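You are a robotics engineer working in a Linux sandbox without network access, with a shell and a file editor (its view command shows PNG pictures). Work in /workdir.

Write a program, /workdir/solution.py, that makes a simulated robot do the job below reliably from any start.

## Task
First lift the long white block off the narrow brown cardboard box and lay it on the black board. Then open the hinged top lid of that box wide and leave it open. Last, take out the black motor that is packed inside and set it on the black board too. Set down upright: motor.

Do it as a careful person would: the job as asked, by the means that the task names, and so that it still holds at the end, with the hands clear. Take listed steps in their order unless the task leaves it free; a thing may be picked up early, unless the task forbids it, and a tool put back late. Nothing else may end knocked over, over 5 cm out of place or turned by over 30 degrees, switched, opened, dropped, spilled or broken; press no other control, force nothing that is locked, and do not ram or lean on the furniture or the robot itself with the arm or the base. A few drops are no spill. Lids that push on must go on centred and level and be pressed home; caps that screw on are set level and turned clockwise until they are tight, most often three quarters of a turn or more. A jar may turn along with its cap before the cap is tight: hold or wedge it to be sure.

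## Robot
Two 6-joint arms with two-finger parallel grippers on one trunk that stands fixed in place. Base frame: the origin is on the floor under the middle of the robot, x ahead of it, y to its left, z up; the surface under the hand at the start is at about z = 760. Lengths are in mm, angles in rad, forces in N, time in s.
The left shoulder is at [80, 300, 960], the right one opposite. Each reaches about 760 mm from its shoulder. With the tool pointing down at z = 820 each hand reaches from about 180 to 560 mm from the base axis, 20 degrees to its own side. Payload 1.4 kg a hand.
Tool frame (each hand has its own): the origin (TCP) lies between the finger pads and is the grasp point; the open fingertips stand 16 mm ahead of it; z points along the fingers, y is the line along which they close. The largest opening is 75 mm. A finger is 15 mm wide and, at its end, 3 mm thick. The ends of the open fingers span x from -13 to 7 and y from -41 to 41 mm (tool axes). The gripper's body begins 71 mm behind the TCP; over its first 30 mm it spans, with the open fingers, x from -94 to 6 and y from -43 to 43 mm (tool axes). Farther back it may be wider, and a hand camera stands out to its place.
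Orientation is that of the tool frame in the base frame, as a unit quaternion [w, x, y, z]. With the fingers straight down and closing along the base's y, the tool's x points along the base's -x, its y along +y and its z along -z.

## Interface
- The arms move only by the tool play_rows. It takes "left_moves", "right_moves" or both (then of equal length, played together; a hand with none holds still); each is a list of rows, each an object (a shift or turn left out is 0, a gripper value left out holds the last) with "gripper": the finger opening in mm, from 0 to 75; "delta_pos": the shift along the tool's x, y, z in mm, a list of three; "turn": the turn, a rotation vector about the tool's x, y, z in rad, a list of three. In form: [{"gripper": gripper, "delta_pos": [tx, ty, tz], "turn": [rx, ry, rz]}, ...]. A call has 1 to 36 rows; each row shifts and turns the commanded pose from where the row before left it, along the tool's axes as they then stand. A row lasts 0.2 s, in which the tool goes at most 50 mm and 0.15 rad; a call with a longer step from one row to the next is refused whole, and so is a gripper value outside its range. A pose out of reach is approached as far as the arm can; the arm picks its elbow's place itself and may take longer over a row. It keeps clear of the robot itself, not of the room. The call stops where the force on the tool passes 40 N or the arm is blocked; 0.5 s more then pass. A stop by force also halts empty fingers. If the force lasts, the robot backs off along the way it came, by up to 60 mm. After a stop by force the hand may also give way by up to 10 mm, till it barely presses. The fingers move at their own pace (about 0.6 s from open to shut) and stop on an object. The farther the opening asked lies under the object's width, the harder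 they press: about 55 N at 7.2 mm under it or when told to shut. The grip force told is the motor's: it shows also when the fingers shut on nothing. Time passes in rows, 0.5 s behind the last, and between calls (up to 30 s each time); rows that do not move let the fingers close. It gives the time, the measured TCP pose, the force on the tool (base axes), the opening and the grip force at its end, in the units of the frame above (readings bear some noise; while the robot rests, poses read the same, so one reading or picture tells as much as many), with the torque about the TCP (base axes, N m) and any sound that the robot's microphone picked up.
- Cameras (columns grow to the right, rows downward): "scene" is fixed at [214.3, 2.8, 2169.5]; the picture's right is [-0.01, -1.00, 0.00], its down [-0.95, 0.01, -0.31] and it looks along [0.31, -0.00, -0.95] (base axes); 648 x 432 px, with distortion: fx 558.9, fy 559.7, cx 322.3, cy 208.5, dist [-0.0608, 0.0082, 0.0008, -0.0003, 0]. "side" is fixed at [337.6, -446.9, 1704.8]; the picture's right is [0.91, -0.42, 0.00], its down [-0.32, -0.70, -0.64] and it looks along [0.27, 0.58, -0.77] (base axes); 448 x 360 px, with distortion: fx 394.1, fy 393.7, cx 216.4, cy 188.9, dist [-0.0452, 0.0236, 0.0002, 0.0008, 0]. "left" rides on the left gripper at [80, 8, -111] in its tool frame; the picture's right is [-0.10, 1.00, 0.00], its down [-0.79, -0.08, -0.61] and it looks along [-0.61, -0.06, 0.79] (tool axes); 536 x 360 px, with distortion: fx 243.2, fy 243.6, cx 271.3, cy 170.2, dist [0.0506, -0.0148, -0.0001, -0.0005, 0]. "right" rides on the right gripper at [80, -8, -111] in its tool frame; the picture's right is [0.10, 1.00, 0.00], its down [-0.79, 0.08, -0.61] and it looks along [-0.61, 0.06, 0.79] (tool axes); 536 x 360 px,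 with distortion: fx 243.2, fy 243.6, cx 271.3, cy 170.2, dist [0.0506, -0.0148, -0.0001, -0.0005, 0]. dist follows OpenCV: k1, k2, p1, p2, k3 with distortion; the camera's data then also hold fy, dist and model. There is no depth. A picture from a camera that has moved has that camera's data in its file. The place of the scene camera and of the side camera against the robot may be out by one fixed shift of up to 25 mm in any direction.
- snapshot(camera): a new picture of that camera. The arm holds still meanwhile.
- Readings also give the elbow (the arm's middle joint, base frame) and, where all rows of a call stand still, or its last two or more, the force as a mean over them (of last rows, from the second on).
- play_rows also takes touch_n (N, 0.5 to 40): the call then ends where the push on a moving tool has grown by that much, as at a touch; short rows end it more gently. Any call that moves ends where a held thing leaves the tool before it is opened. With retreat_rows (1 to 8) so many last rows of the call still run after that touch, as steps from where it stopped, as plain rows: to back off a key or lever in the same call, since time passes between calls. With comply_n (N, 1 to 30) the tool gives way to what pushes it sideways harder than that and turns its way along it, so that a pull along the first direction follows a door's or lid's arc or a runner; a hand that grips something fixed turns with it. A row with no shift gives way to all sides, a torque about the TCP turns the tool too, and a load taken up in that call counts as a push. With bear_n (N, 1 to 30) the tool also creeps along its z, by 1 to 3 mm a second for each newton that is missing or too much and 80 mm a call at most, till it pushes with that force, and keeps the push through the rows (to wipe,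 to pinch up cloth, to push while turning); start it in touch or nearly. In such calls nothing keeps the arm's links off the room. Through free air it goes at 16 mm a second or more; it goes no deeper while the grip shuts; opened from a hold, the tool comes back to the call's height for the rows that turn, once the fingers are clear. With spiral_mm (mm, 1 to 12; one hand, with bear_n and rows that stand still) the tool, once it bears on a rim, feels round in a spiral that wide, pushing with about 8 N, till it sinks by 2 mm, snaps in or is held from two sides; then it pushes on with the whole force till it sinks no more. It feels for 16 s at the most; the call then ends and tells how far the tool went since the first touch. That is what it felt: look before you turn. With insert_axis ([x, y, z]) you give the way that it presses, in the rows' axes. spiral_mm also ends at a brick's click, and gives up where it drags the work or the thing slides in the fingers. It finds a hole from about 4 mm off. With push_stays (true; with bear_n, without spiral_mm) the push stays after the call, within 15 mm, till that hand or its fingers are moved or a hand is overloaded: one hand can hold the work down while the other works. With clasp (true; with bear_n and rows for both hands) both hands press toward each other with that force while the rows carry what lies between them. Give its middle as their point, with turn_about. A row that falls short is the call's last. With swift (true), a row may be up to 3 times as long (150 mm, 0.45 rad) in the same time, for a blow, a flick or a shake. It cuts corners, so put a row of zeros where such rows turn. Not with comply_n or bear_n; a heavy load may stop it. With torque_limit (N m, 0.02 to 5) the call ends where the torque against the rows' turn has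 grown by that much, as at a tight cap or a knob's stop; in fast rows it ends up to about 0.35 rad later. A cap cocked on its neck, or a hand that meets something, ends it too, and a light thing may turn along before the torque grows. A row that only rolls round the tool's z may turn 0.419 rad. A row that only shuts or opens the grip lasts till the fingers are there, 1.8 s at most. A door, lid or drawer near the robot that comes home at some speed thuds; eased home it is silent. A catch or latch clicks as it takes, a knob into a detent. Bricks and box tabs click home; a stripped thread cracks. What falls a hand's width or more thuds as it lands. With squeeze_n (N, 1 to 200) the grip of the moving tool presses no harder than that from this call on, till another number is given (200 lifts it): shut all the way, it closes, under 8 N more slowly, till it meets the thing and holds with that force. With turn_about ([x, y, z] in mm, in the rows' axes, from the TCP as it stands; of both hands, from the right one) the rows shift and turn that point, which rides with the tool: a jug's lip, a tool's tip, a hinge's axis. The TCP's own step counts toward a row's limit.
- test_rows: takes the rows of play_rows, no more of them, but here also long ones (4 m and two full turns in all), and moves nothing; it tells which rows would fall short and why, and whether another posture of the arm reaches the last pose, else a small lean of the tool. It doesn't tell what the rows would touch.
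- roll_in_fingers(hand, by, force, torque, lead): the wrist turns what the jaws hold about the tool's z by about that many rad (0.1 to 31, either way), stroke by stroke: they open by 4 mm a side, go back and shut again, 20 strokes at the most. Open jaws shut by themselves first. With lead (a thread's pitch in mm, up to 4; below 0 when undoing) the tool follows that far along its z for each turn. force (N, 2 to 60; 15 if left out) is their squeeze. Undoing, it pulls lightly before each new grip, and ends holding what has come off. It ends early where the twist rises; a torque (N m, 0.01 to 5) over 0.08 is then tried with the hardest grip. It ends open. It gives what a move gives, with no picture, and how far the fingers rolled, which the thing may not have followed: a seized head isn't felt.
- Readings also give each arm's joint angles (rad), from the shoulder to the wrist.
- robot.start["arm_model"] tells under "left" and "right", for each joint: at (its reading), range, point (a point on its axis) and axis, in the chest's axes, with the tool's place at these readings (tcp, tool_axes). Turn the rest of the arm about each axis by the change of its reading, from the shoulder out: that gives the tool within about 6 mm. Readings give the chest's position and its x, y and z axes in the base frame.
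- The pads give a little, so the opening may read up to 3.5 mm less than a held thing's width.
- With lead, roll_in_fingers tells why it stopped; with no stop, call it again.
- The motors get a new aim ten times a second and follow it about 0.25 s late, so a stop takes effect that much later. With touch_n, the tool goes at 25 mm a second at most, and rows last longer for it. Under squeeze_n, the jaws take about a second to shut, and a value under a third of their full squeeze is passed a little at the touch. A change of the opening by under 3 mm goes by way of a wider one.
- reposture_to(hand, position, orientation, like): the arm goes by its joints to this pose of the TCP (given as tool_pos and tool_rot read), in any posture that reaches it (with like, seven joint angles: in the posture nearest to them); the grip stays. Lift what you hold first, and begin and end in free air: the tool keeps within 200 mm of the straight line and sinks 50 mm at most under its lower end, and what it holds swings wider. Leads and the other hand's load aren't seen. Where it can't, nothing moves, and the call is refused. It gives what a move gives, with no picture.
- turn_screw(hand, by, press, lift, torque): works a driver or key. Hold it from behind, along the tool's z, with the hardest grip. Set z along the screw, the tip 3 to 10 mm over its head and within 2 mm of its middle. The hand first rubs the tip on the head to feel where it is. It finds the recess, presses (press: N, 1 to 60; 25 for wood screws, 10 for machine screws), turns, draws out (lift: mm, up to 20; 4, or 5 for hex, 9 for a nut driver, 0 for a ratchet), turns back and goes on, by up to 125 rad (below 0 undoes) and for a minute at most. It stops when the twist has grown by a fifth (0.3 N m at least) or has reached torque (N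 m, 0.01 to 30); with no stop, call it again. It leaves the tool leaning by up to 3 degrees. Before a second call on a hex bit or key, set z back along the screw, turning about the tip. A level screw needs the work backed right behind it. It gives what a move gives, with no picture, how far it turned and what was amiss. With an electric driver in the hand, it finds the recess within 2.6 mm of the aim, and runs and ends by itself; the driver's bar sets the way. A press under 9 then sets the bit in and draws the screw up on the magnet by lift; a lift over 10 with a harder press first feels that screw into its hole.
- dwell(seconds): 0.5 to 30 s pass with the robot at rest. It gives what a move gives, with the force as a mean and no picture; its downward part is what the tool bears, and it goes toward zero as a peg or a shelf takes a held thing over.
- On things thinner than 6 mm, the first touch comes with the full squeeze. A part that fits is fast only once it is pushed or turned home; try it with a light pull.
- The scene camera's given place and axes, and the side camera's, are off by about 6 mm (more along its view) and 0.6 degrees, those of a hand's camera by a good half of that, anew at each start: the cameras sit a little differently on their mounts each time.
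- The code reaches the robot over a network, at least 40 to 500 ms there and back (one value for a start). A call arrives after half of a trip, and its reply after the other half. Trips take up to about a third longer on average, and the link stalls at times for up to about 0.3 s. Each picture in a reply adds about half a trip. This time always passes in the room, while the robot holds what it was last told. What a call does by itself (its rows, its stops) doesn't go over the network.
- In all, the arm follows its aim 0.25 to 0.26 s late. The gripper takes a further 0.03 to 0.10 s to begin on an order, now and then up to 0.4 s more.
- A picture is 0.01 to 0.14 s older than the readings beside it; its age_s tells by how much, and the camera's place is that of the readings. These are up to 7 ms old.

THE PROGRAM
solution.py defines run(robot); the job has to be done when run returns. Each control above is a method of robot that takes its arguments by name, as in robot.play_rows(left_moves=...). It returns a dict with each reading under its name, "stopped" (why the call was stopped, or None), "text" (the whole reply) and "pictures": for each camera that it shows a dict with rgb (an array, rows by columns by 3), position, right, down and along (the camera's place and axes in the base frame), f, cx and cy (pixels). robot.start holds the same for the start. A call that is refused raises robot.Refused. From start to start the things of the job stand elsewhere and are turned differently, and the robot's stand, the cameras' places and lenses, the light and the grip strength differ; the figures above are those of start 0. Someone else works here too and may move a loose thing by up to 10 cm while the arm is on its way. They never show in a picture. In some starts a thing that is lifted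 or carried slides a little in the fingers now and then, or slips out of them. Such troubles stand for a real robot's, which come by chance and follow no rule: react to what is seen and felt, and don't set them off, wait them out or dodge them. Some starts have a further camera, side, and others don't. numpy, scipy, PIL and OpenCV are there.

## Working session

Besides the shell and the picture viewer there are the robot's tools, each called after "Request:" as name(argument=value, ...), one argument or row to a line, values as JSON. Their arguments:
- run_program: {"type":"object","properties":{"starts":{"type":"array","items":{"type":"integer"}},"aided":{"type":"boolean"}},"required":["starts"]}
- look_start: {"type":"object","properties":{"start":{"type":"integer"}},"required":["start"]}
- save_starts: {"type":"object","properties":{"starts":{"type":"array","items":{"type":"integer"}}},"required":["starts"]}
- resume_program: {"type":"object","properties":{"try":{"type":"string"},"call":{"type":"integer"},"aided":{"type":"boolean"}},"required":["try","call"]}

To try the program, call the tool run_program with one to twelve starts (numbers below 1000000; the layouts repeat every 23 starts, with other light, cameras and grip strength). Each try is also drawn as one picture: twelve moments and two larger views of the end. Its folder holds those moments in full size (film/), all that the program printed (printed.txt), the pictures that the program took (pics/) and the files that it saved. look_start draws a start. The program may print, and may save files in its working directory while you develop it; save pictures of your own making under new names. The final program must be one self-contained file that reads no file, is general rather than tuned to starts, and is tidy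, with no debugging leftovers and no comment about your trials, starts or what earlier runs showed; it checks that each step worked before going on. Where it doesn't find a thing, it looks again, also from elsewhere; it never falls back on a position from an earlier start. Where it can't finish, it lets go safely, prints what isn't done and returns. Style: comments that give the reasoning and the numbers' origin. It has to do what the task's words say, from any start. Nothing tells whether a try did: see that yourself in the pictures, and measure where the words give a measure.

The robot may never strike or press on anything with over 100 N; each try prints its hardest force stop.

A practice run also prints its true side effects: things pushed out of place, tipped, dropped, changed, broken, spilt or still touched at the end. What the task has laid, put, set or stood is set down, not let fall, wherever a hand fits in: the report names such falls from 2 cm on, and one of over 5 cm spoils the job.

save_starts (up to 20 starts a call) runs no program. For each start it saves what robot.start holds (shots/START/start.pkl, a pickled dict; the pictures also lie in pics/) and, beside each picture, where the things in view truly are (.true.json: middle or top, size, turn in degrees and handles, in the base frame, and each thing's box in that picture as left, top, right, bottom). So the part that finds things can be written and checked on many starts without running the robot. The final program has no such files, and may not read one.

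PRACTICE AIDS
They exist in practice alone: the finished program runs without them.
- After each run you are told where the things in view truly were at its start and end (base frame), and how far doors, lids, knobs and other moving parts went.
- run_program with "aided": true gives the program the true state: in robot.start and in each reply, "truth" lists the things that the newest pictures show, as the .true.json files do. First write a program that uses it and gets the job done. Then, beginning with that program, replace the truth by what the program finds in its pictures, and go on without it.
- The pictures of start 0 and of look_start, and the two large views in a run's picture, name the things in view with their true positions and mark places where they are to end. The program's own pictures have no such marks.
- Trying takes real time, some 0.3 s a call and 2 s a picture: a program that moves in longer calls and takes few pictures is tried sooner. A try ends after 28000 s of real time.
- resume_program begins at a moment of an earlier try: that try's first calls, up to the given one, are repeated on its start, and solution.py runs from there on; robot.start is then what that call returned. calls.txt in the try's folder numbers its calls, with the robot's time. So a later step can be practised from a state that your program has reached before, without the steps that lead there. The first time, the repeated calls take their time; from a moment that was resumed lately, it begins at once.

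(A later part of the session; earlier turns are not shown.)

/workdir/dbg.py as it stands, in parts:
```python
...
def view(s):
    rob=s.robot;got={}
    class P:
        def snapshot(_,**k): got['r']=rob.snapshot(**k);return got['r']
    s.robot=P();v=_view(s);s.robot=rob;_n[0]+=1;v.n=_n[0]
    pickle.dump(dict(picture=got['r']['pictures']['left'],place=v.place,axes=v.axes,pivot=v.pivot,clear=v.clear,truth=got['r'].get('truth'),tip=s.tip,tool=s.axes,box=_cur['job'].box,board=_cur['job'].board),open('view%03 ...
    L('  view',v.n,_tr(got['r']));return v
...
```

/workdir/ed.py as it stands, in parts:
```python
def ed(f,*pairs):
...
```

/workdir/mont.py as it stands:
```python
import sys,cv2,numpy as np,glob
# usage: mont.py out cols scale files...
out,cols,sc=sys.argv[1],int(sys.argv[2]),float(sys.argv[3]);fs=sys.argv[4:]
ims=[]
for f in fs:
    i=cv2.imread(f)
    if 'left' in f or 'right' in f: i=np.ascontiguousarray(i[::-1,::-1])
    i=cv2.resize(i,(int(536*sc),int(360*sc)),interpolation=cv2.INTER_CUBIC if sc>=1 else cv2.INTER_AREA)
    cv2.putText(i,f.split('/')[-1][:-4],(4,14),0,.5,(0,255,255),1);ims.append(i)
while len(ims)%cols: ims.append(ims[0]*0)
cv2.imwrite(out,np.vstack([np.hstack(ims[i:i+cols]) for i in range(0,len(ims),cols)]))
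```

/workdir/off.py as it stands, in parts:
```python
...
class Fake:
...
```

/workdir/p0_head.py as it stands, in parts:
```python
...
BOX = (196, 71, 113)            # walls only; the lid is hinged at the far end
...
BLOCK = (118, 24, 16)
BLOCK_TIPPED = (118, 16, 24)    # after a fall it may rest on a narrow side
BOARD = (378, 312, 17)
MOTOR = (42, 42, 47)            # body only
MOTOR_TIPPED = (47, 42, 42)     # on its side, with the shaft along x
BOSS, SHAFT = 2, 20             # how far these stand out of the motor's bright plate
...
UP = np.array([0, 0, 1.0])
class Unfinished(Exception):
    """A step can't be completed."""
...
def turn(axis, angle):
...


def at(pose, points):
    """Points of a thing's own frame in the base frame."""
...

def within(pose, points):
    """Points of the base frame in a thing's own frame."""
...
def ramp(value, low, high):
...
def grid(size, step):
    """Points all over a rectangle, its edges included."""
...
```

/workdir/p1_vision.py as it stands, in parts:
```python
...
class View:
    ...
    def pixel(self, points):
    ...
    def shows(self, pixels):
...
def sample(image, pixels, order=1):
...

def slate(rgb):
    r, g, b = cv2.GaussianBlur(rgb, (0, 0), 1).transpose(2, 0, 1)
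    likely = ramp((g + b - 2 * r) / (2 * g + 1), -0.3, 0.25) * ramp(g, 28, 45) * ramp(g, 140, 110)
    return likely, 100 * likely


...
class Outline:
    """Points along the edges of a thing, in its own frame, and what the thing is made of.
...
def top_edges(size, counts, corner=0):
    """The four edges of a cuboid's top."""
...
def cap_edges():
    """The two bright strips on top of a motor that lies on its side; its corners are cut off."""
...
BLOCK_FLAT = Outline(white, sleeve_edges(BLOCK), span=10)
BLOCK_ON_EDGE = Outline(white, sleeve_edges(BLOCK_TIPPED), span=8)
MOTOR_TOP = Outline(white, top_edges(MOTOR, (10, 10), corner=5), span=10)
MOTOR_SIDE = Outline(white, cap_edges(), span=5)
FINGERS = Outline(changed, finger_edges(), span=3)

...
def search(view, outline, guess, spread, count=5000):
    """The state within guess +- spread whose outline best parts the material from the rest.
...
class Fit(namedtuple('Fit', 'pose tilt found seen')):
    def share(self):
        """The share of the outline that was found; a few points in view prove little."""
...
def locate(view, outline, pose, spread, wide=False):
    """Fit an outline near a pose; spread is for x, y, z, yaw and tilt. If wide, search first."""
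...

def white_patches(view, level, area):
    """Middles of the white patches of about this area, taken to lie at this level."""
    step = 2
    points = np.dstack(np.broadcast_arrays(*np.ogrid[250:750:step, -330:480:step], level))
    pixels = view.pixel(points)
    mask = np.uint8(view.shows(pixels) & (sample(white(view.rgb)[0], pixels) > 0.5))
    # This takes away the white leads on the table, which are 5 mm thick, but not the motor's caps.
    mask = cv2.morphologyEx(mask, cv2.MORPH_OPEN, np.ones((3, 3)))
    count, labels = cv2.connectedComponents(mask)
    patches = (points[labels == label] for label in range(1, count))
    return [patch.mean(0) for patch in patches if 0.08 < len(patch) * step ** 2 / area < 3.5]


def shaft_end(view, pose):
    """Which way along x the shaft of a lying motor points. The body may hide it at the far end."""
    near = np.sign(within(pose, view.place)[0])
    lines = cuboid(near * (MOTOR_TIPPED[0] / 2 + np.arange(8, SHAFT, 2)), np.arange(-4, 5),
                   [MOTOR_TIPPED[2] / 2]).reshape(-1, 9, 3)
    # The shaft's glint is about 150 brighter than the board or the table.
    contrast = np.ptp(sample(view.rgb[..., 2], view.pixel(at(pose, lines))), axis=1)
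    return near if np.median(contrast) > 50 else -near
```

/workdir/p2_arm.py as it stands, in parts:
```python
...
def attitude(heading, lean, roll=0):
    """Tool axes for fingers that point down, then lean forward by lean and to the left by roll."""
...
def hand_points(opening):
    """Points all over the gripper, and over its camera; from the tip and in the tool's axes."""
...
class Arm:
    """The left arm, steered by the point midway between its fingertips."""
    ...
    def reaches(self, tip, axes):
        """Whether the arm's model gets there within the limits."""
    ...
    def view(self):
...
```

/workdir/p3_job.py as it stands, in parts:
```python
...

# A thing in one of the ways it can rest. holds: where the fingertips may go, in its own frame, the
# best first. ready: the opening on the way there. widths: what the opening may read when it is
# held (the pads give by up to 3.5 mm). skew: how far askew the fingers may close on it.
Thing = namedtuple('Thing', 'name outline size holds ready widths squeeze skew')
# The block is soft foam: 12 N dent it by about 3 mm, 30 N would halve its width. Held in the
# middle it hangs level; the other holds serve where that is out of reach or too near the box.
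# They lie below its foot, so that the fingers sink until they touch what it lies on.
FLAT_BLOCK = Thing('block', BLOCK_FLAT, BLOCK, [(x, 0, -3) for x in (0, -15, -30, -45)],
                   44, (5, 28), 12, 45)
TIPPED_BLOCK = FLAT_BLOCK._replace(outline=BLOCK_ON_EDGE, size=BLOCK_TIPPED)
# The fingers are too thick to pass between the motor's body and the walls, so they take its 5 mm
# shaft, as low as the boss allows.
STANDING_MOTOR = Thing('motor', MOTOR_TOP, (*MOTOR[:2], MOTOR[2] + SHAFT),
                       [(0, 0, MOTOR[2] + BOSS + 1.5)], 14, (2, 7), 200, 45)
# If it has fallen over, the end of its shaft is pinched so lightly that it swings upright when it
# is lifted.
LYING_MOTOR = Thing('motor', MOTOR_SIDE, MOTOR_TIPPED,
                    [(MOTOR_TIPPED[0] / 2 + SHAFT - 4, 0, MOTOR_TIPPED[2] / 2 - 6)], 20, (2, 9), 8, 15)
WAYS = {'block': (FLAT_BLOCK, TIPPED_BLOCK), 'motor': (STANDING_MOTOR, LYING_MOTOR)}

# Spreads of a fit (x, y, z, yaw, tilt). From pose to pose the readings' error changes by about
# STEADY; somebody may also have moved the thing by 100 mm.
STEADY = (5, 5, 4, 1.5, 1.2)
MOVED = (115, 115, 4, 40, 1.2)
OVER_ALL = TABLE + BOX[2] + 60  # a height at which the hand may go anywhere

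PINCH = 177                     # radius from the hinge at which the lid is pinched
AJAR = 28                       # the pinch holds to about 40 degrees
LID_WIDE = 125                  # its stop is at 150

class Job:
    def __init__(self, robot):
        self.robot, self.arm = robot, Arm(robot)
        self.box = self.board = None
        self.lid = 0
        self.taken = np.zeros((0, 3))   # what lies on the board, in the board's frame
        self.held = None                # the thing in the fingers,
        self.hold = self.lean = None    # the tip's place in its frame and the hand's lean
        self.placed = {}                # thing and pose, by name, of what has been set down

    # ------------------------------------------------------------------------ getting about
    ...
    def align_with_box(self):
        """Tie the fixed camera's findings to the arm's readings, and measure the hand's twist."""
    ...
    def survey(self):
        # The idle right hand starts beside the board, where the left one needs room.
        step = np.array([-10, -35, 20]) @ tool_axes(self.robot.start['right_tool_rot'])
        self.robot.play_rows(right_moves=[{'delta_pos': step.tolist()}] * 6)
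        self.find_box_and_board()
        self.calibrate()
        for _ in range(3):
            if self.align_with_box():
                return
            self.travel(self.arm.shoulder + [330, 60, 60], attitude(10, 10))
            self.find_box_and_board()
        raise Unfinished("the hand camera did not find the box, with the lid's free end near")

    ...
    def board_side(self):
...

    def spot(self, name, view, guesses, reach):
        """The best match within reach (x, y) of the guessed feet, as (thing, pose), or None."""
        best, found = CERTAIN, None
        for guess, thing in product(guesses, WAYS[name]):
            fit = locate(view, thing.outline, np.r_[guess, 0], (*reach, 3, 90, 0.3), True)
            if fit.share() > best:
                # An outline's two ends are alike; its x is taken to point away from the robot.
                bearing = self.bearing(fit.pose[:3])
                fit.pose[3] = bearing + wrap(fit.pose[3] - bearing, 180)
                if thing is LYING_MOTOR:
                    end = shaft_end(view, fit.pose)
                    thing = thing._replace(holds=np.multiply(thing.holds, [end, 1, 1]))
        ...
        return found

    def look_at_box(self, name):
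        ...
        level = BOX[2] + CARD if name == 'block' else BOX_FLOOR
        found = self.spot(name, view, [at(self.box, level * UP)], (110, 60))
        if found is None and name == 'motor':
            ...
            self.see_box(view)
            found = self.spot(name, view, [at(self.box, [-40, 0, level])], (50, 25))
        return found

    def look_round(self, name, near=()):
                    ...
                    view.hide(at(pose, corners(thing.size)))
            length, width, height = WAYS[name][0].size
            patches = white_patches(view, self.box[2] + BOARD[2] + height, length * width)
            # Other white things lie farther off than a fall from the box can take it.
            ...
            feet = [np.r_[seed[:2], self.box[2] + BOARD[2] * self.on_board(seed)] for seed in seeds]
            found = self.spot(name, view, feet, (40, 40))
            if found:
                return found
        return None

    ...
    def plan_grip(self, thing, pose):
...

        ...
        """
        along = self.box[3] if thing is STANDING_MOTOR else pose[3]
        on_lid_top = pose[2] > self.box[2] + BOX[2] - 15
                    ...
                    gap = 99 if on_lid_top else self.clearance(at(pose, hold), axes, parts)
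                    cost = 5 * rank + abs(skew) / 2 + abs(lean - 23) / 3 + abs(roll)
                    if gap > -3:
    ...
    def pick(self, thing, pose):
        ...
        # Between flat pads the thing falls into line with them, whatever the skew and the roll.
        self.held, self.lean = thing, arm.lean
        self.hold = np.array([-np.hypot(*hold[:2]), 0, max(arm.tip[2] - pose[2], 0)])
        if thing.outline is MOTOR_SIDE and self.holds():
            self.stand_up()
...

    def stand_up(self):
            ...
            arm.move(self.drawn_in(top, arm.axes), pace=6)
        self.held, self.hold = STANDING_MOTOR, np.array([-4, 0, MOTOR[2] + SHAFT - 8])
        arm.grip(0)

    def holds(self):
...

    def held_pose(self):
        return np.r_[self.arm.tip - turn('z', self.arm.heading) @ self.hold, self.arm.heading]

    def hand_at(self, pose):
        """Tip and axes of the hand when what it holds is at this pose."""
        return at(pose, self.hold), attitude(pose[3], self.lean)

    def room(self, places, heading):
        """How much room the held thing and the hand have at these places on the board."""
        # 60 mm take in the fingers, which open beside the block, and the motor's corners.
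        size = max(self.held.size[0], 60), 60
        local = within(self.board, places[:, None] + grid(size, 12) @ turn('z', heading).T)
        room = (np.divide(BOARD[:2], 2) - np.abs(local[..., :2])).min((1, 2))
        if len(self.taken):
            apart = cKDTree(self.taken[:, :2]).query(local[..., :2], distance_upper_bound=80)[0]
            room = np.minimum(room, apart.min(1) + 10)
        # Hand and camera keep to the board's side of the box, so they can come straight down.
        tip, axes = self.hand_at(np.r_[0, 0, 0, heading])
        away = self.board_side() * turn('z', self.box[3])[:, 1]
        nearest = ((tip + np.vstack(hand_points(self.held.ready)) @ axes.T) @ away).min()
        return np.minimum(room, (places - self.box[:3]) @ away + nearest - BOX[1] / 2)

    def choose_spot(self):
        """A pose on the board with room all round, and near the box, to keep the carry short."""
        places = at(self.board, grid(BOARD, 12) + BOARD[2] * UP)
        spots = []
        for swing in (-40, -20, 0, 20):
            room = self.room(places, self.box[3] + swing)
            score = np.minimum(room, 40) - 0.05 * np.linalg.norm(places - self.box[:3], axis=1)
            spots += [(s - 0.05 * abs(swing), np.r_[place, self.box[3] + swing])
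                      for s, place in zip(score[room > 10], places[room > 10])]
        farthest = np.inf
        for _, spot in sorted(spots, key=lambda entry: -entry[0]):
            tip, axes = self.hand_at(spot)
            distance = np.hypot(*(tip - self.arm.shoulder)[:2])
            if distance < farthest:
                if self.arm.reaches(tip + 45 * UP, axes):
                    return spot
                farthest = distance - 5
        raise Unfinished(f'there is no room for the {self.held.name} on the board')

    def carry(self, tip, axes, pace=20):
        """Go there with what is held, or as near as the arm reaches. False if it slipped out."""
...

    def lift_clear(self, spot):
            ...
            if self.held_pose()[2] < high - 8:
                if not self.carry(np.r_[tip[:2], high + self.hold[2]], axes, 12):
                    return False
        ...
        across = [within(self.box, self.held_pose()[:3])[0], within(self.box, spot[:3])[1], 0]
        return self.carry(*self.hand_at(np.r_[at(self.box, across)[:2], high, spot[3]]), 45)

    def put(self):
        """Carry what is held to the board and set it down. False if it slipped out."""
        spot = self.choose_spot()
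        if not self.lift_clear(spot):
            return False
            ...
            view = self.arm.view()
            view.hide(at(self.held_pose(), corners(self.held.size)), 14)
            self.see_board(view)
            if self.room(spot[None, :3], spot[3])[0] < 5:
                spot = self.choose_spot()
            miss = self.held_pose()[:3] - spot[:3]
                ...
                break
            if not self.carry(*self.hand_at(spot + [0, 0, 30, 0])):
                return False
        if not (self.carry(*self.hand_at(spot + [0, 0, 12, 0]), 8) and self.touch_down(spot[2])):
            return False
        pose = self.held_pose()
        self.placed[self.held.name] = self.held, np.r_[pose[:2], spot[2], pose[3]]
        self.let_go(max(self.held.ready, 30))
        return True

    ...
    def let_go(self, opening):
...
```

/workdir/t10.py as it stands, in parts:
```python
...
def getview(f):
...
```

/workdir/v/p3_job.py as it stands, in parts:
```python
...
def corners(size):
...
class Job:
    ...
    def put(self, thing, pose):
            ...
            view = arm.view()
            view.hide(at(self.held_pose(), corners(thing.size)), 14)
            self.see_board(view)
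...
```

View /workdir/runs/027_start55/film.png

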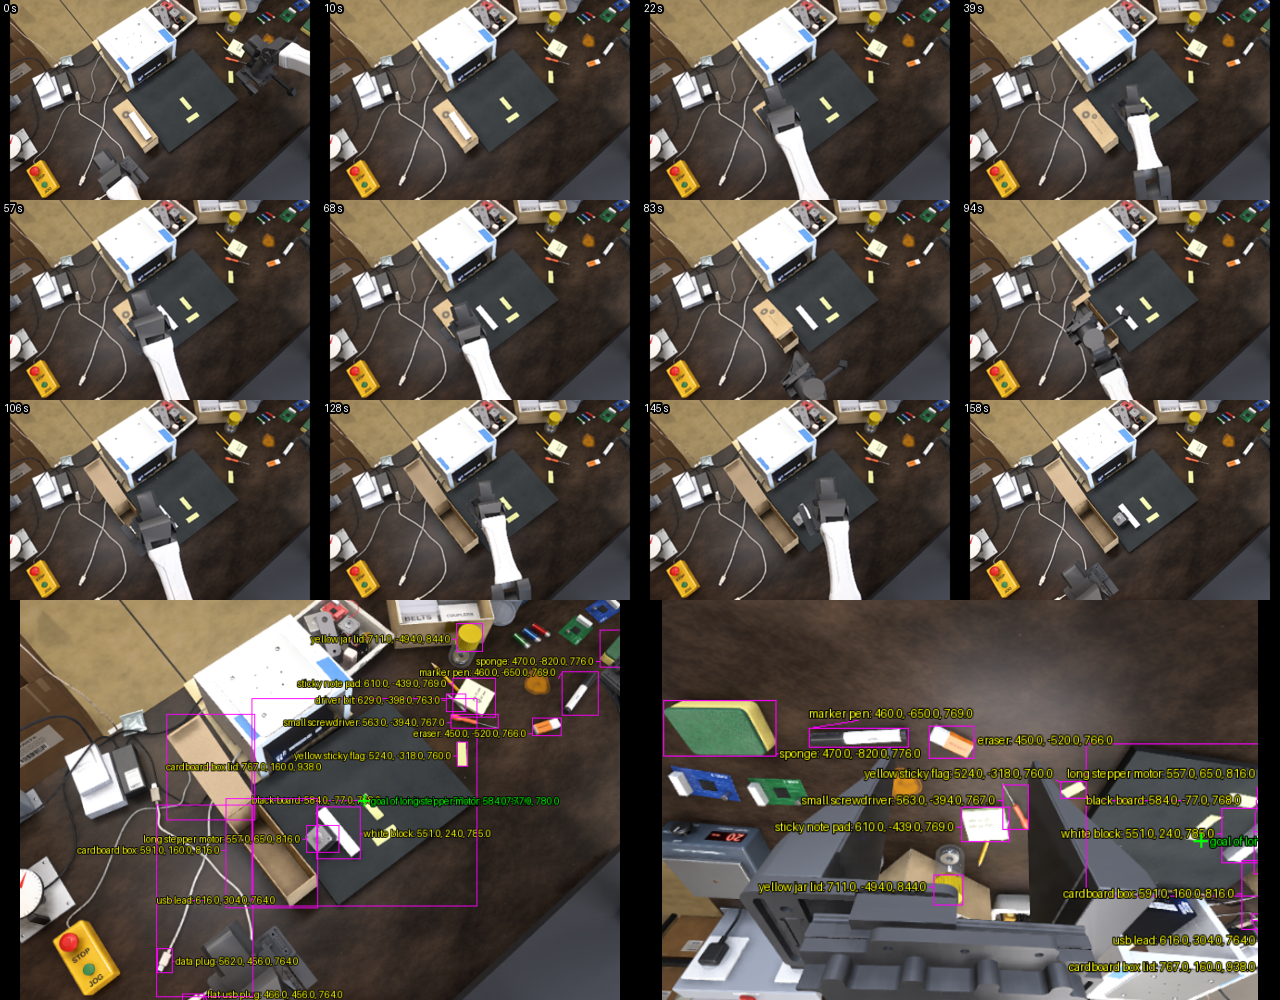

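```bash
cd /workdir && python3 mont.py v/a.png 2 1.4 runs/027_start55/ov028_left.jpg runs/027_start55/ov029_left.jpg runs/027_start55/ov030_left.jpg runs/027_start55/ov031_left.jpg; grep -h "choose_spot \[" runs/027*/log.txt | paste - - | head -20; grep -h "< plan_grip" runs/027*/log.txt | head -40; cat t10.py off.py
```

```text
< choose_spot [466.2 -90.6 777.2  -0.3]	< choose_spot [367.7 -90.  780.    0. ]
< choose_spot [532.3 -32.8 775.5   0.5]	< choose_spot [441.9 -19.1 778.8   0.6]
< choose_spot [561.1 -27.4 776.    0.5]	< choose_spot [451.1 -62.7 778.3   0.6]
< choose_spot [542.3  39.4 778.1  -0.2]	< choose_spot [540.9  66.1 777.8  -0.4]
< choose_spot [447.7 -57.6 777.8   0.8]	< choose_spot [ 390.3 -115.9  778.9    0.9]
< choose_spot [562.8  30.6 779.9   0.7]	< choose_spot [478.9  53.4 778.3   1. ]
< choose_spot [542.7  23.2 769.5  -0.3]	< choose_spot [436.1  26.5 779.2  -1.2]
< choose_spot [548.7  41.9 777.    1.2]	< choose_spot [470.9  70.1 778.8 -19. ]
< choose_spot [364.8 -30.7 774.7  -0.1]	< choose_spot [ 399.8 -101.8  777.9   -0.5]
< choose_spot [ 399.8 -101.8  777.9   -0.5]	< choose_spot [ 421.  -130.   781.6  -19.5]
< choose_spot [378.9 -47.8 783.5   1. ]	< choose_spot [502.3  54.  777.3   1. ]
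< choose_spot [396.8  17.  777.6   0.6]	< choose_spot [586.2  44.8 774.8   1.3]
< choose_spot [488.6  49.5 775.6   0.4]	
< plan_grip [-4.  0. -3.] head -7 lean 29 roll 0 44.0
< plan_grip [-0.1 -4.  50.5] head -0 lean 29 roll 0 14.0
< plan_grip [-4.  0. -3.] head -6 lean 32 roll 0 44.0
< plan_grip [-0.  -4.  50.5] head 1 lean 23 roll 0 14.0
< plan_grip [-4.  0. -3.] head 24 lean 41 roll 0 44.0
< plan_grip [-0.  -4.  50.5] head 1 lean 32 roll 0 14.0
< plan_grip [ 0.3 -4.  50.5] head 0 lean 23 roll 0 14.0
< plan_grip [-4.  0. -3.] head -3 lean 23 roll 0 44.0
< plan_grip [-0.  -4.  50.5] head -0 lean 23 roll 0 14.0
< plan_grip [-4.  0. -3.] head -5 lean 35 roll 0 44.0
< plan_grip [ 0.  -4.  50.5] head 1 lean 23 roll 0 14.0
< plan_grip [-4.  0. -3.] head -2 lean 23 roll 0 44.0
< plan_grip [-0.  -4.  50.5] head 1 lean 23 roll 0 14.0
< plan_grip [-4.  0. -3.] head -0 lean 35 roll 0 44.0
< plan_grip [ 0.  -4.  50.5] head -1 lean 35 roll 0 14.0
< plan_grip [-4.  0. -3.] head 1 lean 23 roll 0 44.0
< plan_grip [-0.  -4.  50.5] head 1 lean 23 roll 0 14.0
< plan_grip [-4.  0. -3.] head -30 lean 29 roll 0 44.0
< plan_grip [-0.  -4.  50.5] head -0 lean 32 roll 0 14.0
< plan_grip [ 0.3 -4.  50.5] head -1 lean 29 roll 0 14.0
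< plan_grip [-4.  0. -3.] head -4 lean 23 roll 0 44.0
< plan_grip [ 0.  -4.  50.5] head 1 lean 29 roll 0 14.0
< plan_grip [-4.  0. -3.] head 31 lean 41 roll 0 44.0
< plan_grip [ 0.  -4.  50.5] head 1 lean 23 roll 0 14.0
< plan_grip [-4.  0. -3.] head 7 lean 38 roll 0 44.0
< plan_grip [-0.  -4.  50.5] head 1 lean 35 roll 0 14.0
from off import *
def getview(f):
    d=pickle.load(open(f,'rb'));v=View(d['picture'],d['place'],d['axes'],d['pivot']);v.clear=d['clear'];return v,d
if __name__=='__main__':
  for n in (3,4,5,8):
    v,d=getview(f'runs/012_start0/view{n:03d}.pkl');b=locate(v,SHUT_BOX,d['box'],(5,5,4,1.5,1.2));v.straighten(-np.r_[b.tilt,0])
    for sz in (2,.1):
        f=locate(v,BLOCK_SIDES,b.pose+[0,0,115,0],(110,60,sz,90,.3),True);print(within(b.pose,f.pose[:3]),f.pose[3],f.share(),f.seen.sum())
from data import *
import time,sys,types
exec(open('p0_head.py').read()+open('p1_vision.py').read()+open('p2_arm.py').read())
np.set_printoptions(precision=1,suppress=True,linewidth=200)
class Fake:
    def __init__(s,n): s.start=start(n)
    def snapshot(s,camera): return s.r
def load(arm,f):
    r,l=pickle.load(open(f,'rb'));arm.robot.r=r;arm.reading=l;return arm.view()
def overlay(im,view,outline,fit):
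    px,_,_=project(view,outline,np.r_[fit.pose,fit.tilt])
    for q,a,g in zip(px,fit.seen,fit.found):
        if a: cv2.circle(im,tuple(np.int32(q*16)),14,(0,200,0) if g else (0,0,255),-1,cv2.LINE_AA,4)
def bgr(v): return np.ascontiguousarray(v.rgb[:,:,::-1].astype(np.uint8))
```

View /workdir/v/a.png

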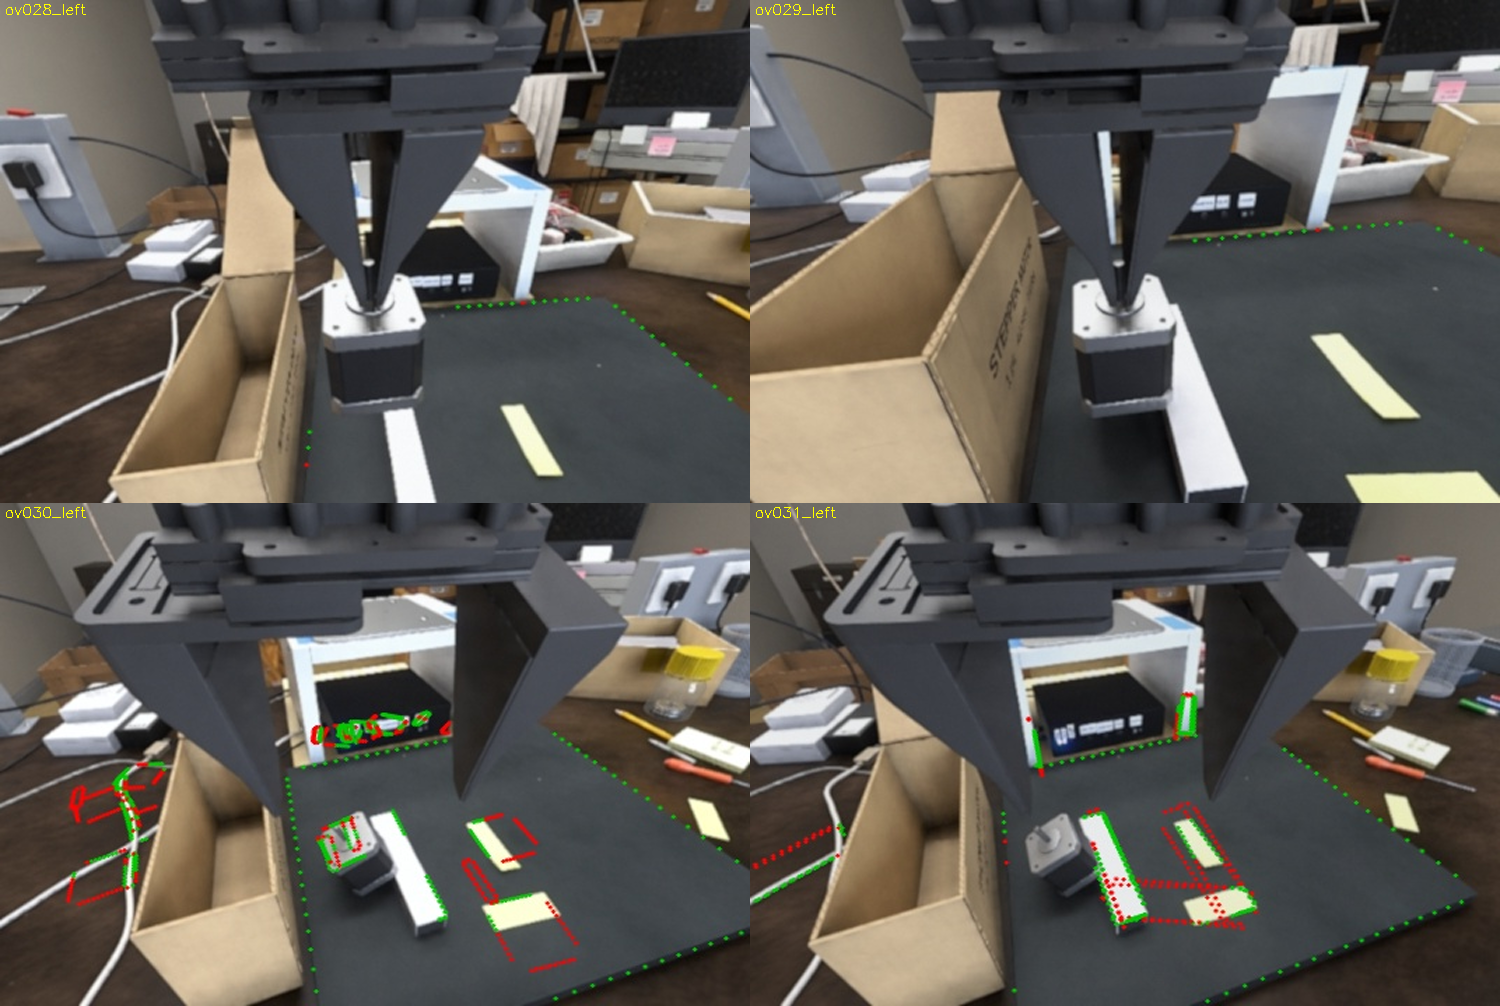

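```bash
cd /workdir && cat > t20.py <<'E'
import glob,re,numpy as np
for kind in ('block','motor'):
  out=[]
  for f in sorted(glob.glob('runs/02[0-9]*/log.txt')):
    t=open(f).read().split('\n');name=None
    for i,l in enumerate(t):
        if l.startswith('> pick'): name=l.split()[2]
        if l.startswith('< look_') and '[' in l: foot=float(l.split('[')[1].split()[2])
        m=re.search(r"fit \['(MOTOR_TOP|BLOCK_FLAT|BLOCK_ON_EDGE)'\]  \[([^\]]*)\]",l)
        if m: foot=float(m[2].split()[2])
        if l.startswith('< pick True'):
            z=[float(x) for x in re.search(r'tip \[([^\]]*)\]',t[i-1])[1].split()][2]; hold=max(z-foot,0)
        if l.startswith('> touch_down'): level=float(l.split()[2])
        if l.startswith('< touch_down True') and name==kind:
            z=[float(x) for x in re.search(r'tip \[([^\]]*)\]',t[i-1])[1].split()][2]
            out.append((round(z-hold-level,1),f[5:-8]))
  out.sort();print(kind,len(out),[o[0] for o in out],out[-4:])
E
python3 t20.py
cat > t21.py <<'E'
from t10 import *
import glob,re
rows=[]
for f in sorted(glob.glob('runs/02[0-9]*/log.txt')):
    t=open(f).read().split('\n');n=None;done=set()
    for l in t:
        if l.startswith('  view'): n=int(l.split()[1])
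        m=re.search(r"fit \['MOTOR_TOP'\] W? \[([^\]]*)\] \[[^\]]*\] ([\d.]+) (\d+)",l)
        if m and float(m[2])>0.94 and int(m[3])>35 and n not in done:
            done.add(n)
            pose=np.array(m[1].split(),float)
            try: v,d=getview(f[:-7]+'view%03d.pkl'%n)
            except: continue
            if abs(pose[1]-d['box'][1])<40: continue
            pts=at(pose,[(x,y,47) for x in (-15,0,15) for y in (-15,0,15) if x or y])
            px=v.pixel(pts);c=np.median([sample(v.rgb[...,k],px) for k in range(3)],axis=1)
            bp=v.pixel(at(d['board'],grid(np.subtract(BOARD,24),10)+17*UP));bp=bp[v.shows(bp)]
            b=sample(v.rgb[...,2],bp)
            rows.append((c[2],f[5:-8],n,c,round(c[2]/c[0],2),np.percentile(b,[50,90]).round(),round(np.linalg.norm(pose[:3]+47*UP-v.place))))
for r in sorted(rows,key=lambda r:r[0])[:25]: print(*r[1:])
print(len(rows),max(r[5][0] for r in rows))
v,d=getview('runs/027_start54/view039.pkl');print(v.rgb[236:244,420:428].mean((0,1)),v.rgb[240:246,445:452].mean((0,1)),v.rgb[290:300,420:428].mean((0,1)),v.place)
E
python3 t21.py
```

```text
block 39 [-6.3, -4.7, -4.1, -3.9, -3.6, -3.4, -3.4, -2.8, -1.9, -1.6, -0.3, -0.3, -0.2, -0.1, -0.1, 0.1, 0.2, 0.5, 0.5, 0.9, 1.2, 1.3, 1.6, 1.6, 1.8, 2.0, 2.5, 3.2, 3.3, 3.7, 4.0, 4.4, 4.5, 4.8, 5.7, 6.2, 10.4, 11.7, 11.7] [(6.2, '023_start5'), (10.4, '027_start56'), (11.7, '020_start43'), (11.7, '022_start50')]
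motor 22 [-7.3, -4.8, -2.3, -1.9, -1.3, -0.3, -0.2, 0.4, 0.8, 1.2, 1.3, 3.3, 3.7, 4.1, 4.8, 6.0, 6.6, 6.8, 6.8, 9.3, 9.8, 14.3] [(6.8, '027_start61'), (9.3, '027_start62'), (9.8, '025_start3'), (14.3, '027_start55')]
027_start54 34 [197.5 180.8 163.3] 0.83 [68. 74.] 274
027_start54 35 [204.2 199.  193.3] 0.95 [69. 97.] 220
027_start56 28 [197.3 199.9 197.1] 1.0 [57. 65.] 284
027_start61 31 [239.6 229.5 218. ] 0.91 [ 62. 108.] 278
021_start50 29 [231.7 229.4 225.1] 0.97 [66. 89.] 271
027_start60 34 [232.7 234.2 236. ] 1.01 [77. 87.] 289
027_start62 26 [251.8 251.  248.5] 0.99 [81. 90.] 257
020_start43 35 [254.5 254.5 254.3] 1.0 [ 91. 107.] 281
8 91.0
[71.8 70.5 72.7] [238.3 197.6 150.1] [130.2 119.7 110.7] [ 360.1   79.1 1036. ]
```

```bash
cd /workdir && cp p3_job.py old/p3_job_c6.py && cp p1_vision.py old/p1_vision_c6.py && cp p2_arm.py old/p2_arm_c6.py && cat ed.py data.py && ls shots | wc -l && cat > t22.py <<'E'
from off import *
arm=Arm(Fake(0))
for z in (777+45,777+45+50,947):
  print(z,[ (lean,max(r for r in range(400,700,5) if arm.reaches(np.r_[arm.shoulder[:2]+r*np.array([.8,-.6]),z],attitude(0,lean)))) for lean in (17,23,29,32,35,41)])
E
python3 t22.py
```

```text
def ed(f,*pairs):
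    p=open(f).read()
    for a,b in pairs:
        if isinstance(a,tuple):
            i=p.index(a[0]);j=p.index(a[1],i);p=p[:i]+b+p[j:]
        else:
            assert p.count(a)==1,(p.count(a),a);p=p.replace(a,b)
    open(f,'w').write(p)
import pickle,json,glob,numpy as np
def start(n):
    s=pickle.load(open(f'shots/{n}/start.pkl','rb'));return s
def truth(n,cam='scene'):
    T={}
    for c in ('scene','side','left','right'):
        try:
            for t in json.load(open(f'shots/{n}/pics/000_{c}.true.json'))['things']: T.setdefault(t['name'],t)
        except FileNotFoundError: pass
    return T
def blockpose(t):
    c=np.array(t['corners']);e=[c[1]-c[0],c[2]-c[1]];d=max(e,key=np.linalg.norm)
    return np.r_[t['centre'][:2],(np.degrees(np.arctan2(d[1],d[0]))+90)%180-90]
40
822 [(17, 525), (23, 550), (29, 570), (32, 580), (35, 590), (41, 615)]
872 [(17, 510), (23, 535), (29, 555), (32, 565), (35, 580), (41, 600)]
947 [(17, 475), (23, 500), (29, 520), (32, 535), (35, 545), (41, 570)]
```

```bash
cd /workdir && cat > /tmp/e.py <<'E'
from ed import ed
ed('p1_vision.py',
("""def slate(rgb):""","""def metal(rgb):
    \"\"\"The motor's caps are white where they mirror the light, elsewhere as dull as (130, 120, 110).\"\"\"
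    r, g, b = rgb.transpose(2, 0, 1)
    return ramp(b / (r + 1), 0.68, 0.8) * ramp(b, 75, 125), b


def slate(rgb):"""),
("""MOTOR_TOP = Outline(white, top_edges(MOTOR, (10, 10), corner=5), span=10)
MOTOR_SIDE = Outline(white, cap_edges(), span=5)
""","""# In the box the motor's plate differs from what is behind it by hue, outside it by brightness.
MOTOR_IN_BOX = Outline(white, top_edges(MOTOR, (10, 10), corner=5), span=10)
MOTOR_TOP = Outline(metal, top_edges(MOTOR, (10, 10), corner=5), span=10)
MOTOR_SIDE = Outline(metal, cap_edges(), span=5)
"""),
(("def white_patches(","def shaft_end("),'''def light_patches(view, level, area):
    """Middles of the white or grey patches of about this area, taken to lie at this level.

    Only those within 340 mm of the camera count: farther off, labels and note pads match as well.
    """
    step = 2
    points = np.dstack(np.broadcast_arrays(*np.ogrid[250:750:step, -330:480:step], level))
    pixels = view.pixel(points)
    red, blue = (sample(view.rgb[..., i], pixels) for i in (0, 2))
    # A sheen makes the board as bright as dull metal, so each place is held against its neighbours.
    mask = (blue > cv2.medianBlur(np.uint8(blue), 61) + 25.0) & (blue > 0.74 * red)
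    # This takes away the white leads on the table, which are 5 mm thick, but not the motor's caps.
    mask = cv2.morphologyEx(np.uint8(mask & view.shows(pixels)), cv2.MORPH_OPEN, np.ones((3, 3)))
    count, labels = cv2.connectedComponents(mask)
    patches = (points[labels == label] for label in range(1, count))
    middles = (patch.mean(0) for patch in patches if 0.08 < len(patch) * step ** 2 / area < 3.5)
    return [middle for middle in middles if np.linalg.norm(middle - view.place) < 340]


def motor_tilt(view, pose):
    """By how much the plate of a standing motor is off level."""
    view.pivot = at(pose, MOTOR[2] * UP)
    return np.linalg.norm(locate(view, MOTOR_TOP, pose, (5, 5, 5, 10, 30)).tilt)


'''))
E
python3 /tmp/e.py; cat > t23.py <<'E'
from t10 import *
import glob,re
rows=[];ims=[]
for f in sorted(glob.glob('runs/02[0-9]*/log.txt')):
    t=open(f).read().split('\n');n=None;last=None
    for l in t:
        if l.startswith('  view'): n=int(l.split()[1])
        m=re.match(r"< look_round \[([^\]]*)\] \(42, 42, 67",l)
        if m:
            pose=np.array(m[1].split(),float)
            try: v,d=getview(f[:-7]+'view%03d.pkl'%n)
            except: continue
            P=light_patches(v,pose[2]+47,42*42)
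            a=locate(v,MOTOR_TOP,np.r_[pose[:3],0],(40,40,3,90,.3),True)
            b=locate(v,MOTOR_IN_BOX,np.r_[pose[:3],0],(40,40,3,90,.3),True)
            print(f[5:-8],n,'patches',len(P),'nearest %.0f'%min([np.hypot(*(p-pose[:3])[:2]) for p in P]+[999]),'metal %.2f white %.2f'%(a.share(),b.share()),a.pose-pose,'tilt %.1f'%motor_tilt(v,a.pose))
for f,pose in (('027_start54/view039.pkl',[461,-144,776,0]),('027_start54/view036.pkl',[461,-144,776,0]),('027_start55/view031.pkl',[558,70,777,0])):
    v,d=getview('runs/'+f);pose=np.array(pose,float)
    P=light_patches(v,pose[2]+47,42*42)
    a=locate(v,MOTOR_TOP,np.r_[pose[:3],0],(40,40,3,90,.3),True)
    print(f,np.array(P),a.pose,a.share(),motor_tilt(v,a.pose))
E
python3 t23.py
```

```text
020_start22 23 patches 5 nearest 1 metal 1.00 white 1.00 [ -0.7   0.2   1.3 -90.1] tilt 0.9
020_start42 29 patches 2 nearest 41 metal 0.85 white 0.85 [  0.5  -0.1  -1.  -89.9] tilt 1.3
020_start43 35 patches 4 nearest 1 metal 1.00 white 1.00 [-1.5  0.6  2.3  0.1] tilt 0.9
020_start45 28 patches 4 nearest 0 metal 1.00 white 1.00 [-0.4  0.1  0.9 -0.2] tilt 0.5
021_start40 26 patches 4 nearest 40 metal 0.85 white 0.85 [-0.9  0.2  1.4  0. ] tilt 1.1
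021_start44 25 patches 5 nearest 0 metal 1.00 white 1.00 [ 0.2 -0.1 -0.1  0. ] tilt 0.6
021_start47 26 patches 4 nearest 0 metal 1.00 white 1.00 [-0.  0. -0.  0.] tilt 0.4
021_start50 29 patches 4 nearest 0 metal 1.00 white 1.00 [ 0.2 -0.  -0.4 90. ] tilt 1.8
023_start5 41 patches 4 nearest 290 metal 0.68 white 0.65 [ -0.  -15.4   3.2  14.2] tilt 6.0
025_start17 27 patches 4 nearest 42 metal 0.85 white 0.82 [-0.8  0.3  1.7 -0. ] tilt 2.2
025_start2 31 patches 3 nearest 43 metal 1.00 white 1.00 [ 0.3 -0.1 -0.5 -0.3] tilt 0.9
025_start3 34 patches 2 nearest 0 metal 1.00 white 1.00 [-1.4  0.6  2.5  0. ] tilt 1.5
027_start52 32 patches 2 nearest 42 metal 1.00 white 1.00 [ 0.1  0.  -0.  90.2] tilt 1.8
027_start53 28 patches 1 nearest 39 metal 0.88 white 0.85 [-0.1  0.1  0.3  0.1] tilt 1.8
027_start54 34 patches 3 nearest 1 metal 1.00 white 1.00 [ -0.   -0.1   0.1 180. ] tilt 0.2
027_start54 39 patches 2 nearest 221 metal 0.75 white 0.93 [-22.3  -0.7   2.  -87.9] tilt 4.3
027_start55 30 patches 5 nearest 28 metal 0.82 white 0.85 [-0.1 -0.3  0.5 -5.4] tilt 21.4
027_start56 28 patches 3 nearest 0 metal 1.00 white 1.00 [ -0.3   0.1   0.7 180. ] tilt 0.0
027_start57 29 patches 5 nearest 35 metal 0.85 white 0.85 [  0.4  -0.   -0.5 180. ] tilt 1.6
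027_start58 28 patches 3 nearest 1 metal 1.00 white 1.00 [-1.5  0.6  2.8 -0.3] tilt 1.0
027_start59 26 patches 4 nearest 37 metal 0.95 white 0.95 [-0.4  0.1  1.  89.8] tilt 2.1
027_start60 34 patches 4 nearest 13 metal 1.00 white 1.00 [-0.5  0.2  1.   0.1] tilt 0.4
027_start61 31 patches 2 nearest 1 metal 1.00 white 1.00 [ -0.4   0.2   0.6 180. ] tilt 0.5
027_start62 26 patches 3 nearest 1 metal 1.00 white 1.00 [-0.3  0.1  0.6 -0. ] tilt 0.7
027_start63 25 patches 4 nearest 42 metal 0.88 white 0.85 [ -1.1   0.4   2.1 180.2] tilt 0.8
027_start54/view039.pkl [[ 461.6 -142.7  823. ]
 [ 540.2  -15.7  823. ]] [ 461.2 -141.6  778.1   -4.9] 1.0 0.6562478850388213
027_start54/view036.pkl [[ 460.1 -141.3  823. ]
 [ 493.8  -31.   823. ]] [ 462.8 -141.5  776.8   -4.4] 0.975 0.2382701513440233
027_start55/view031.pkl [[462.1 -27.  824. ]
 [505.1 169.5 824. ]
 [526.1  32.8 824. ]
 [517.6 -40.5 824. ]
 [560.4  69.3 824. ]] [562.8  71.3 775.4   3.7] 0.825 18.403960990011687
```

```bash
cd /workdir && cat > /tmp/e.py <<'E'
from ed import ed
ed('p3_job.py',
(("# A thing in one of the ways","# Spreads of a fit"),'''# A thing in one of the ways it can rest. holds: where the fingertips may go, in its own frame, the
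# best first. ready: the opening on the way there. widths: what the opening may read when it is
# held (the pads give by up to 3.5 mm). skew: how far askew the fingers may close on it. lean: the
# hand's; every degree adds 3 mm to its reach over the board.
Thing = namedtuple('Thing', 'name outline size holds ready widths squeeze skew lean', defaults=[32])
# The block is soft foam: 12 N dent it by about 3 mm, 30 N would halve its width. Held in the
# middle it hangs level; the other holds serve where that is out of reach or too near the box.
# They lie below its foot, so that the fingers sink until they touch what it lies on.
FLAT_BLOCK = Thing('block', BLOCK_FLAT, BLOCK, [(x, 0, -3) for x in (0, -15, -30, -45)],
                   44, (5, 28), 12, 45)
TIPPED_BLOCK = FLAT_BLOCK._replace(outline=BLOCK_ON_EDGE, size=BLOCK_TIPPED)
# The fingers are too thick to pass between the motor's body and the walls, so they take its 5 mm
# shaft, as low as the boss allows. Opened by more than 14 mm they would rub on the walls.
STANDING_MOTOR = Thing('motor', MOTOR_TOP, (*MOTOR[:2], MOTOR[2] + SHAFT),
                       [(0, 0, MOTOR[2] + BOSS + 1.5)], 24, (2, 7), 200, 45)
PACKED_MOTOR = STANDING_MOTOR._replace(outline=MOTOR_IN_BOX, ready=14)
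# If it has fallen over, the end of its shaft is pinched so lightly that it swings upright when it
# is lifted.
LYING_MOTOR = Thing('motor', MOTOR_SIDE, MOTOR_TIPPED,
                    [(MOTOR_TIPPED[0] / 2 + SHAFT - 4, 0, MOTOR_TIPPED[2] / 2 - 6)],
                    20, (2, 9), 8, 15)
AT_THE_BOX = {'block': (FLAT_BLOCK, TIPPED_BLOCK), 'motor': (PACKED_MOTOR,)}
ELSEWHERE = {'block': (FLAT_BLOCK, TIPPED_BLOCK), 'motor': (STANDING_MOTOR, LYING_MOTOR)}

'''),
("""        self.held = None                # the thing in the fingers,
        self.hold = self.lean = None    # the tip's place in its frame and the hand's lean
""","""        self.held = None                # the thing in the fingers, with its present hold and lean
        self.kept = None                # the spot that is kept free for the motor
"""),
("""            if self.align_with_box():
                return
""","""            if self.align_with_box():
                # The motor is held higher up than the block, so less of the board is in its reach.
                self.kept = self.choose_spot(STANDING_MOTOR)
                return
"""),
("def spot(self, name, view, guesses, reach):","def match(self, things, view, guesses, reach):"),
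("product(guesses, WAYS[name])","product(guesses, things)"),
("found = self.spot(name, view, [at(self.box, level * UP)], (110, 60))","found = self.match(AT_THE_BOX[name], view, [at(self.box, level * UP)], (110, 60))"),
("found = self.spot(name, view, [at(self.box, [-40, 0, level])], (50, 25))","found = self.match(AT_THE_BOX[name], view, [at(self.box, [-40, 0, level])], (50, 25))"),
("""            length, width, height = WAYS[name][0].size
            patches = white_patches(""","""            length, width, height = BLOCK if name == 'block' else MOTOR
            patches = light_patches("""),
("""            found = self.spot(name, view, feet, (40, 40))
            if found:
                return found
""","""            found = self.match(ELSEWHERE[name], view, feet, (40, 40))
            if found:
                # Upright, the motor's tilt reads under 3 degrees; with one edge on the block, 20.
                self.upright = found[0] is STANDING_MOTOR and motor_tilt(view, found[1]) < 8
                return found
"""),
("along = self.box[3] if thing is STANDING_MOTOR else pose[3]","along = pose[3] if thing.size[0] > thing.size[1] else self.box[3]"),
("abs(lean - 23) / 3","abs(lean - thing.lean) / 3"),
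("""        self.held, self.lean = thing, arm.lean
        self.hold = np.array([-np.hypot(*hold[:2]), 0, max(arm.tip[2] - pose[2], 0)])
""","""        hold = -np.hypot(*hold[:2]), 0, max(arm.tip[2] - pose[2], 0)
        self.held = thing._replace(holds=[hold], lean=arm.lean)
"""),
("""        self.held, self.hold = STANDING_MOTOR, np.array([-4, 0, MOTOR[2] + SHAFT - 8])
""","""        self.held = STANDING_MOTOR._replace(holds=[(-4, 0, MOTOR[2] + SHAFT - 8)], lean=arm.lean)
"""),
(("    def held_pose(self):","    def carry("),'''    def held_pose(self):
        heading = self.arm.heading
        return np.r_[self.arm.tip - turn('z', heading) @ self.held.holds[0], heading]

    def room(self, thing, places, heading):
        """How much room a thing and the hand that holds it have at these places on the board."""
        # 60 mm take in the fingers, which open beside the block, and the motor's corners.
        size = max(thing.size[0], 60), 60
        local = within(self.board, places[:, None] + grid(size, 12) @ turn('z', heading).T)

        def apart(points):
            return cKDTree(points[:, :2]).query(local[..., :2], distance_upper_bound=60)[0].min(1)

        room = (np.divide(BOARD[:2], 2) - np.abs(local[..., :2])).min((1, 2))
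        # What lies there from the start is flat and may be covered if need be; block and motor
        # must stay clear of each other.
        room = np.minimum(room, apart(self.taken) + LEAST_ROOM + 1)
        others = {'motor': (STANDING_MOTOR, self.kept), **self.placed}
        for name, (other, pose) in others.items():
            if name != thing.name:
                room = np.minimum(room, apart(within(self.board, at(pose, grid(other.size, 6)))))
        # Hand and camera keep to the board's side of the box, so they can come straight down.
        tip, axes = hand_at(thing, np.r_[0, 0, 0, heading])
        away = self.board_side() * turn('z', self.box[3])[:, 1]
        nearest = ((tip + np.vstack(hand_points(thing.ready)) @ axes.T) @ away).min()
        return np.minimum(room, (places - self.box[:3]) @ away + nearest - BOX[1] / 2)

    def choose_spot(self, thing):
        """A pose on the board with room all round, and near the box, to keep the carry short."""
        places = at(self.board, grid(BOARD, 12) + BOARD[2] * UP)
        spots = []
        for swing in (-40, -20, 0, 20):
            room = self.room(thing, places, self.box[3] + swing)
            score = np.minimum(room, 30) - 0.05 * np.linalg.norm(places - self.box[:3], axis=1)
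            spots += [(s - 0.05 * abs(swing), np.r_[place, self.box[3] + swing])
                      for s, place in zip(score[room > LEAST_ROOM], places[room > LEAST_ROOM])]
        farthest = np.inf
        for _, spot in sorted(spots, key=lambda entry: -entry[0]):
            tip, axes = hand_at(thing, spot)
            distance = np.hypot(*(tip - self.arm.shoulder)[:2])
            if distance < farthest:
                if self.arm.reaches(tip + 45 * UP, axes):
                    return spot
                farthest = distance - 5
        raise Unfinished(f'there is no room for the {thing.name} on the board')

'''),
("np.r_[tip[:2], high + self.hold[2]]","np.r_[tip[:2], high + self.held.holds[0][2]]"),
("self.carry(*self.hand_at(np.r_[at(self.box, across)[:2], high, spot[3]]), 45)","self.carry(*hand_at(self.held, np.r_[at(self.box, across)[:2], high, spot[3]]), 45)"),
("""        spot = self.choose_spot()
        if not self.lift""","""        thing = self.held
        spot = self.choose_spot(thing)
        if not self.lift"""),
("corners(self.held.size)), 14)","corners(thing.size)), 14)"),
("""            if self.room(spot[None, :3], spot[3])[0] < 5:
                spot = self.choose_spot()""","""            if self.room(thing, spot[None, :3], spot[3])[0] < LEAST_ROOM / 2:
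                spot = self.choose_spot(thing)"""),
("self.hand_at(spot + [0, 0, 30, 0])","hand_at(thing, spot + [0, 0, 30, 0])"),
("self.hand_at(spot + [0, 0, 12, 0])","hand_at(thing, spot + [0, 0, 12, 0])"),
("""        self.placed[self.held.name] = self.held, np.r_[pose[:2], spot[2], pose[3]]
        self.let_go(max(self.held.ready, 30))""","""        self.placed[thing.name] = thing, np.r_[pose[:2], spot[2], pose[3]]
        self.let_go(max(thing.ready, 30))"""),
("""

class Job:""","""

def hand_at(thing, pose):
    \"\"\"Tip and axes of the hand when the thing in it is at this pose.\"\"\"
    return at(pose, thing.holds[0]), attitude(pose[3], thing.lean)


class Job:"""),
("""
PINCH = 177""","""LEAST_ROOM = 10                 # a thing comes to rest up to so far from its spot

PINCH = 177"""),
)
E
python3 /tmp/e.py; grep -n "self.hold\b\|self.lean\|WAYS" p3_job.py
```

```text
(no output)
```

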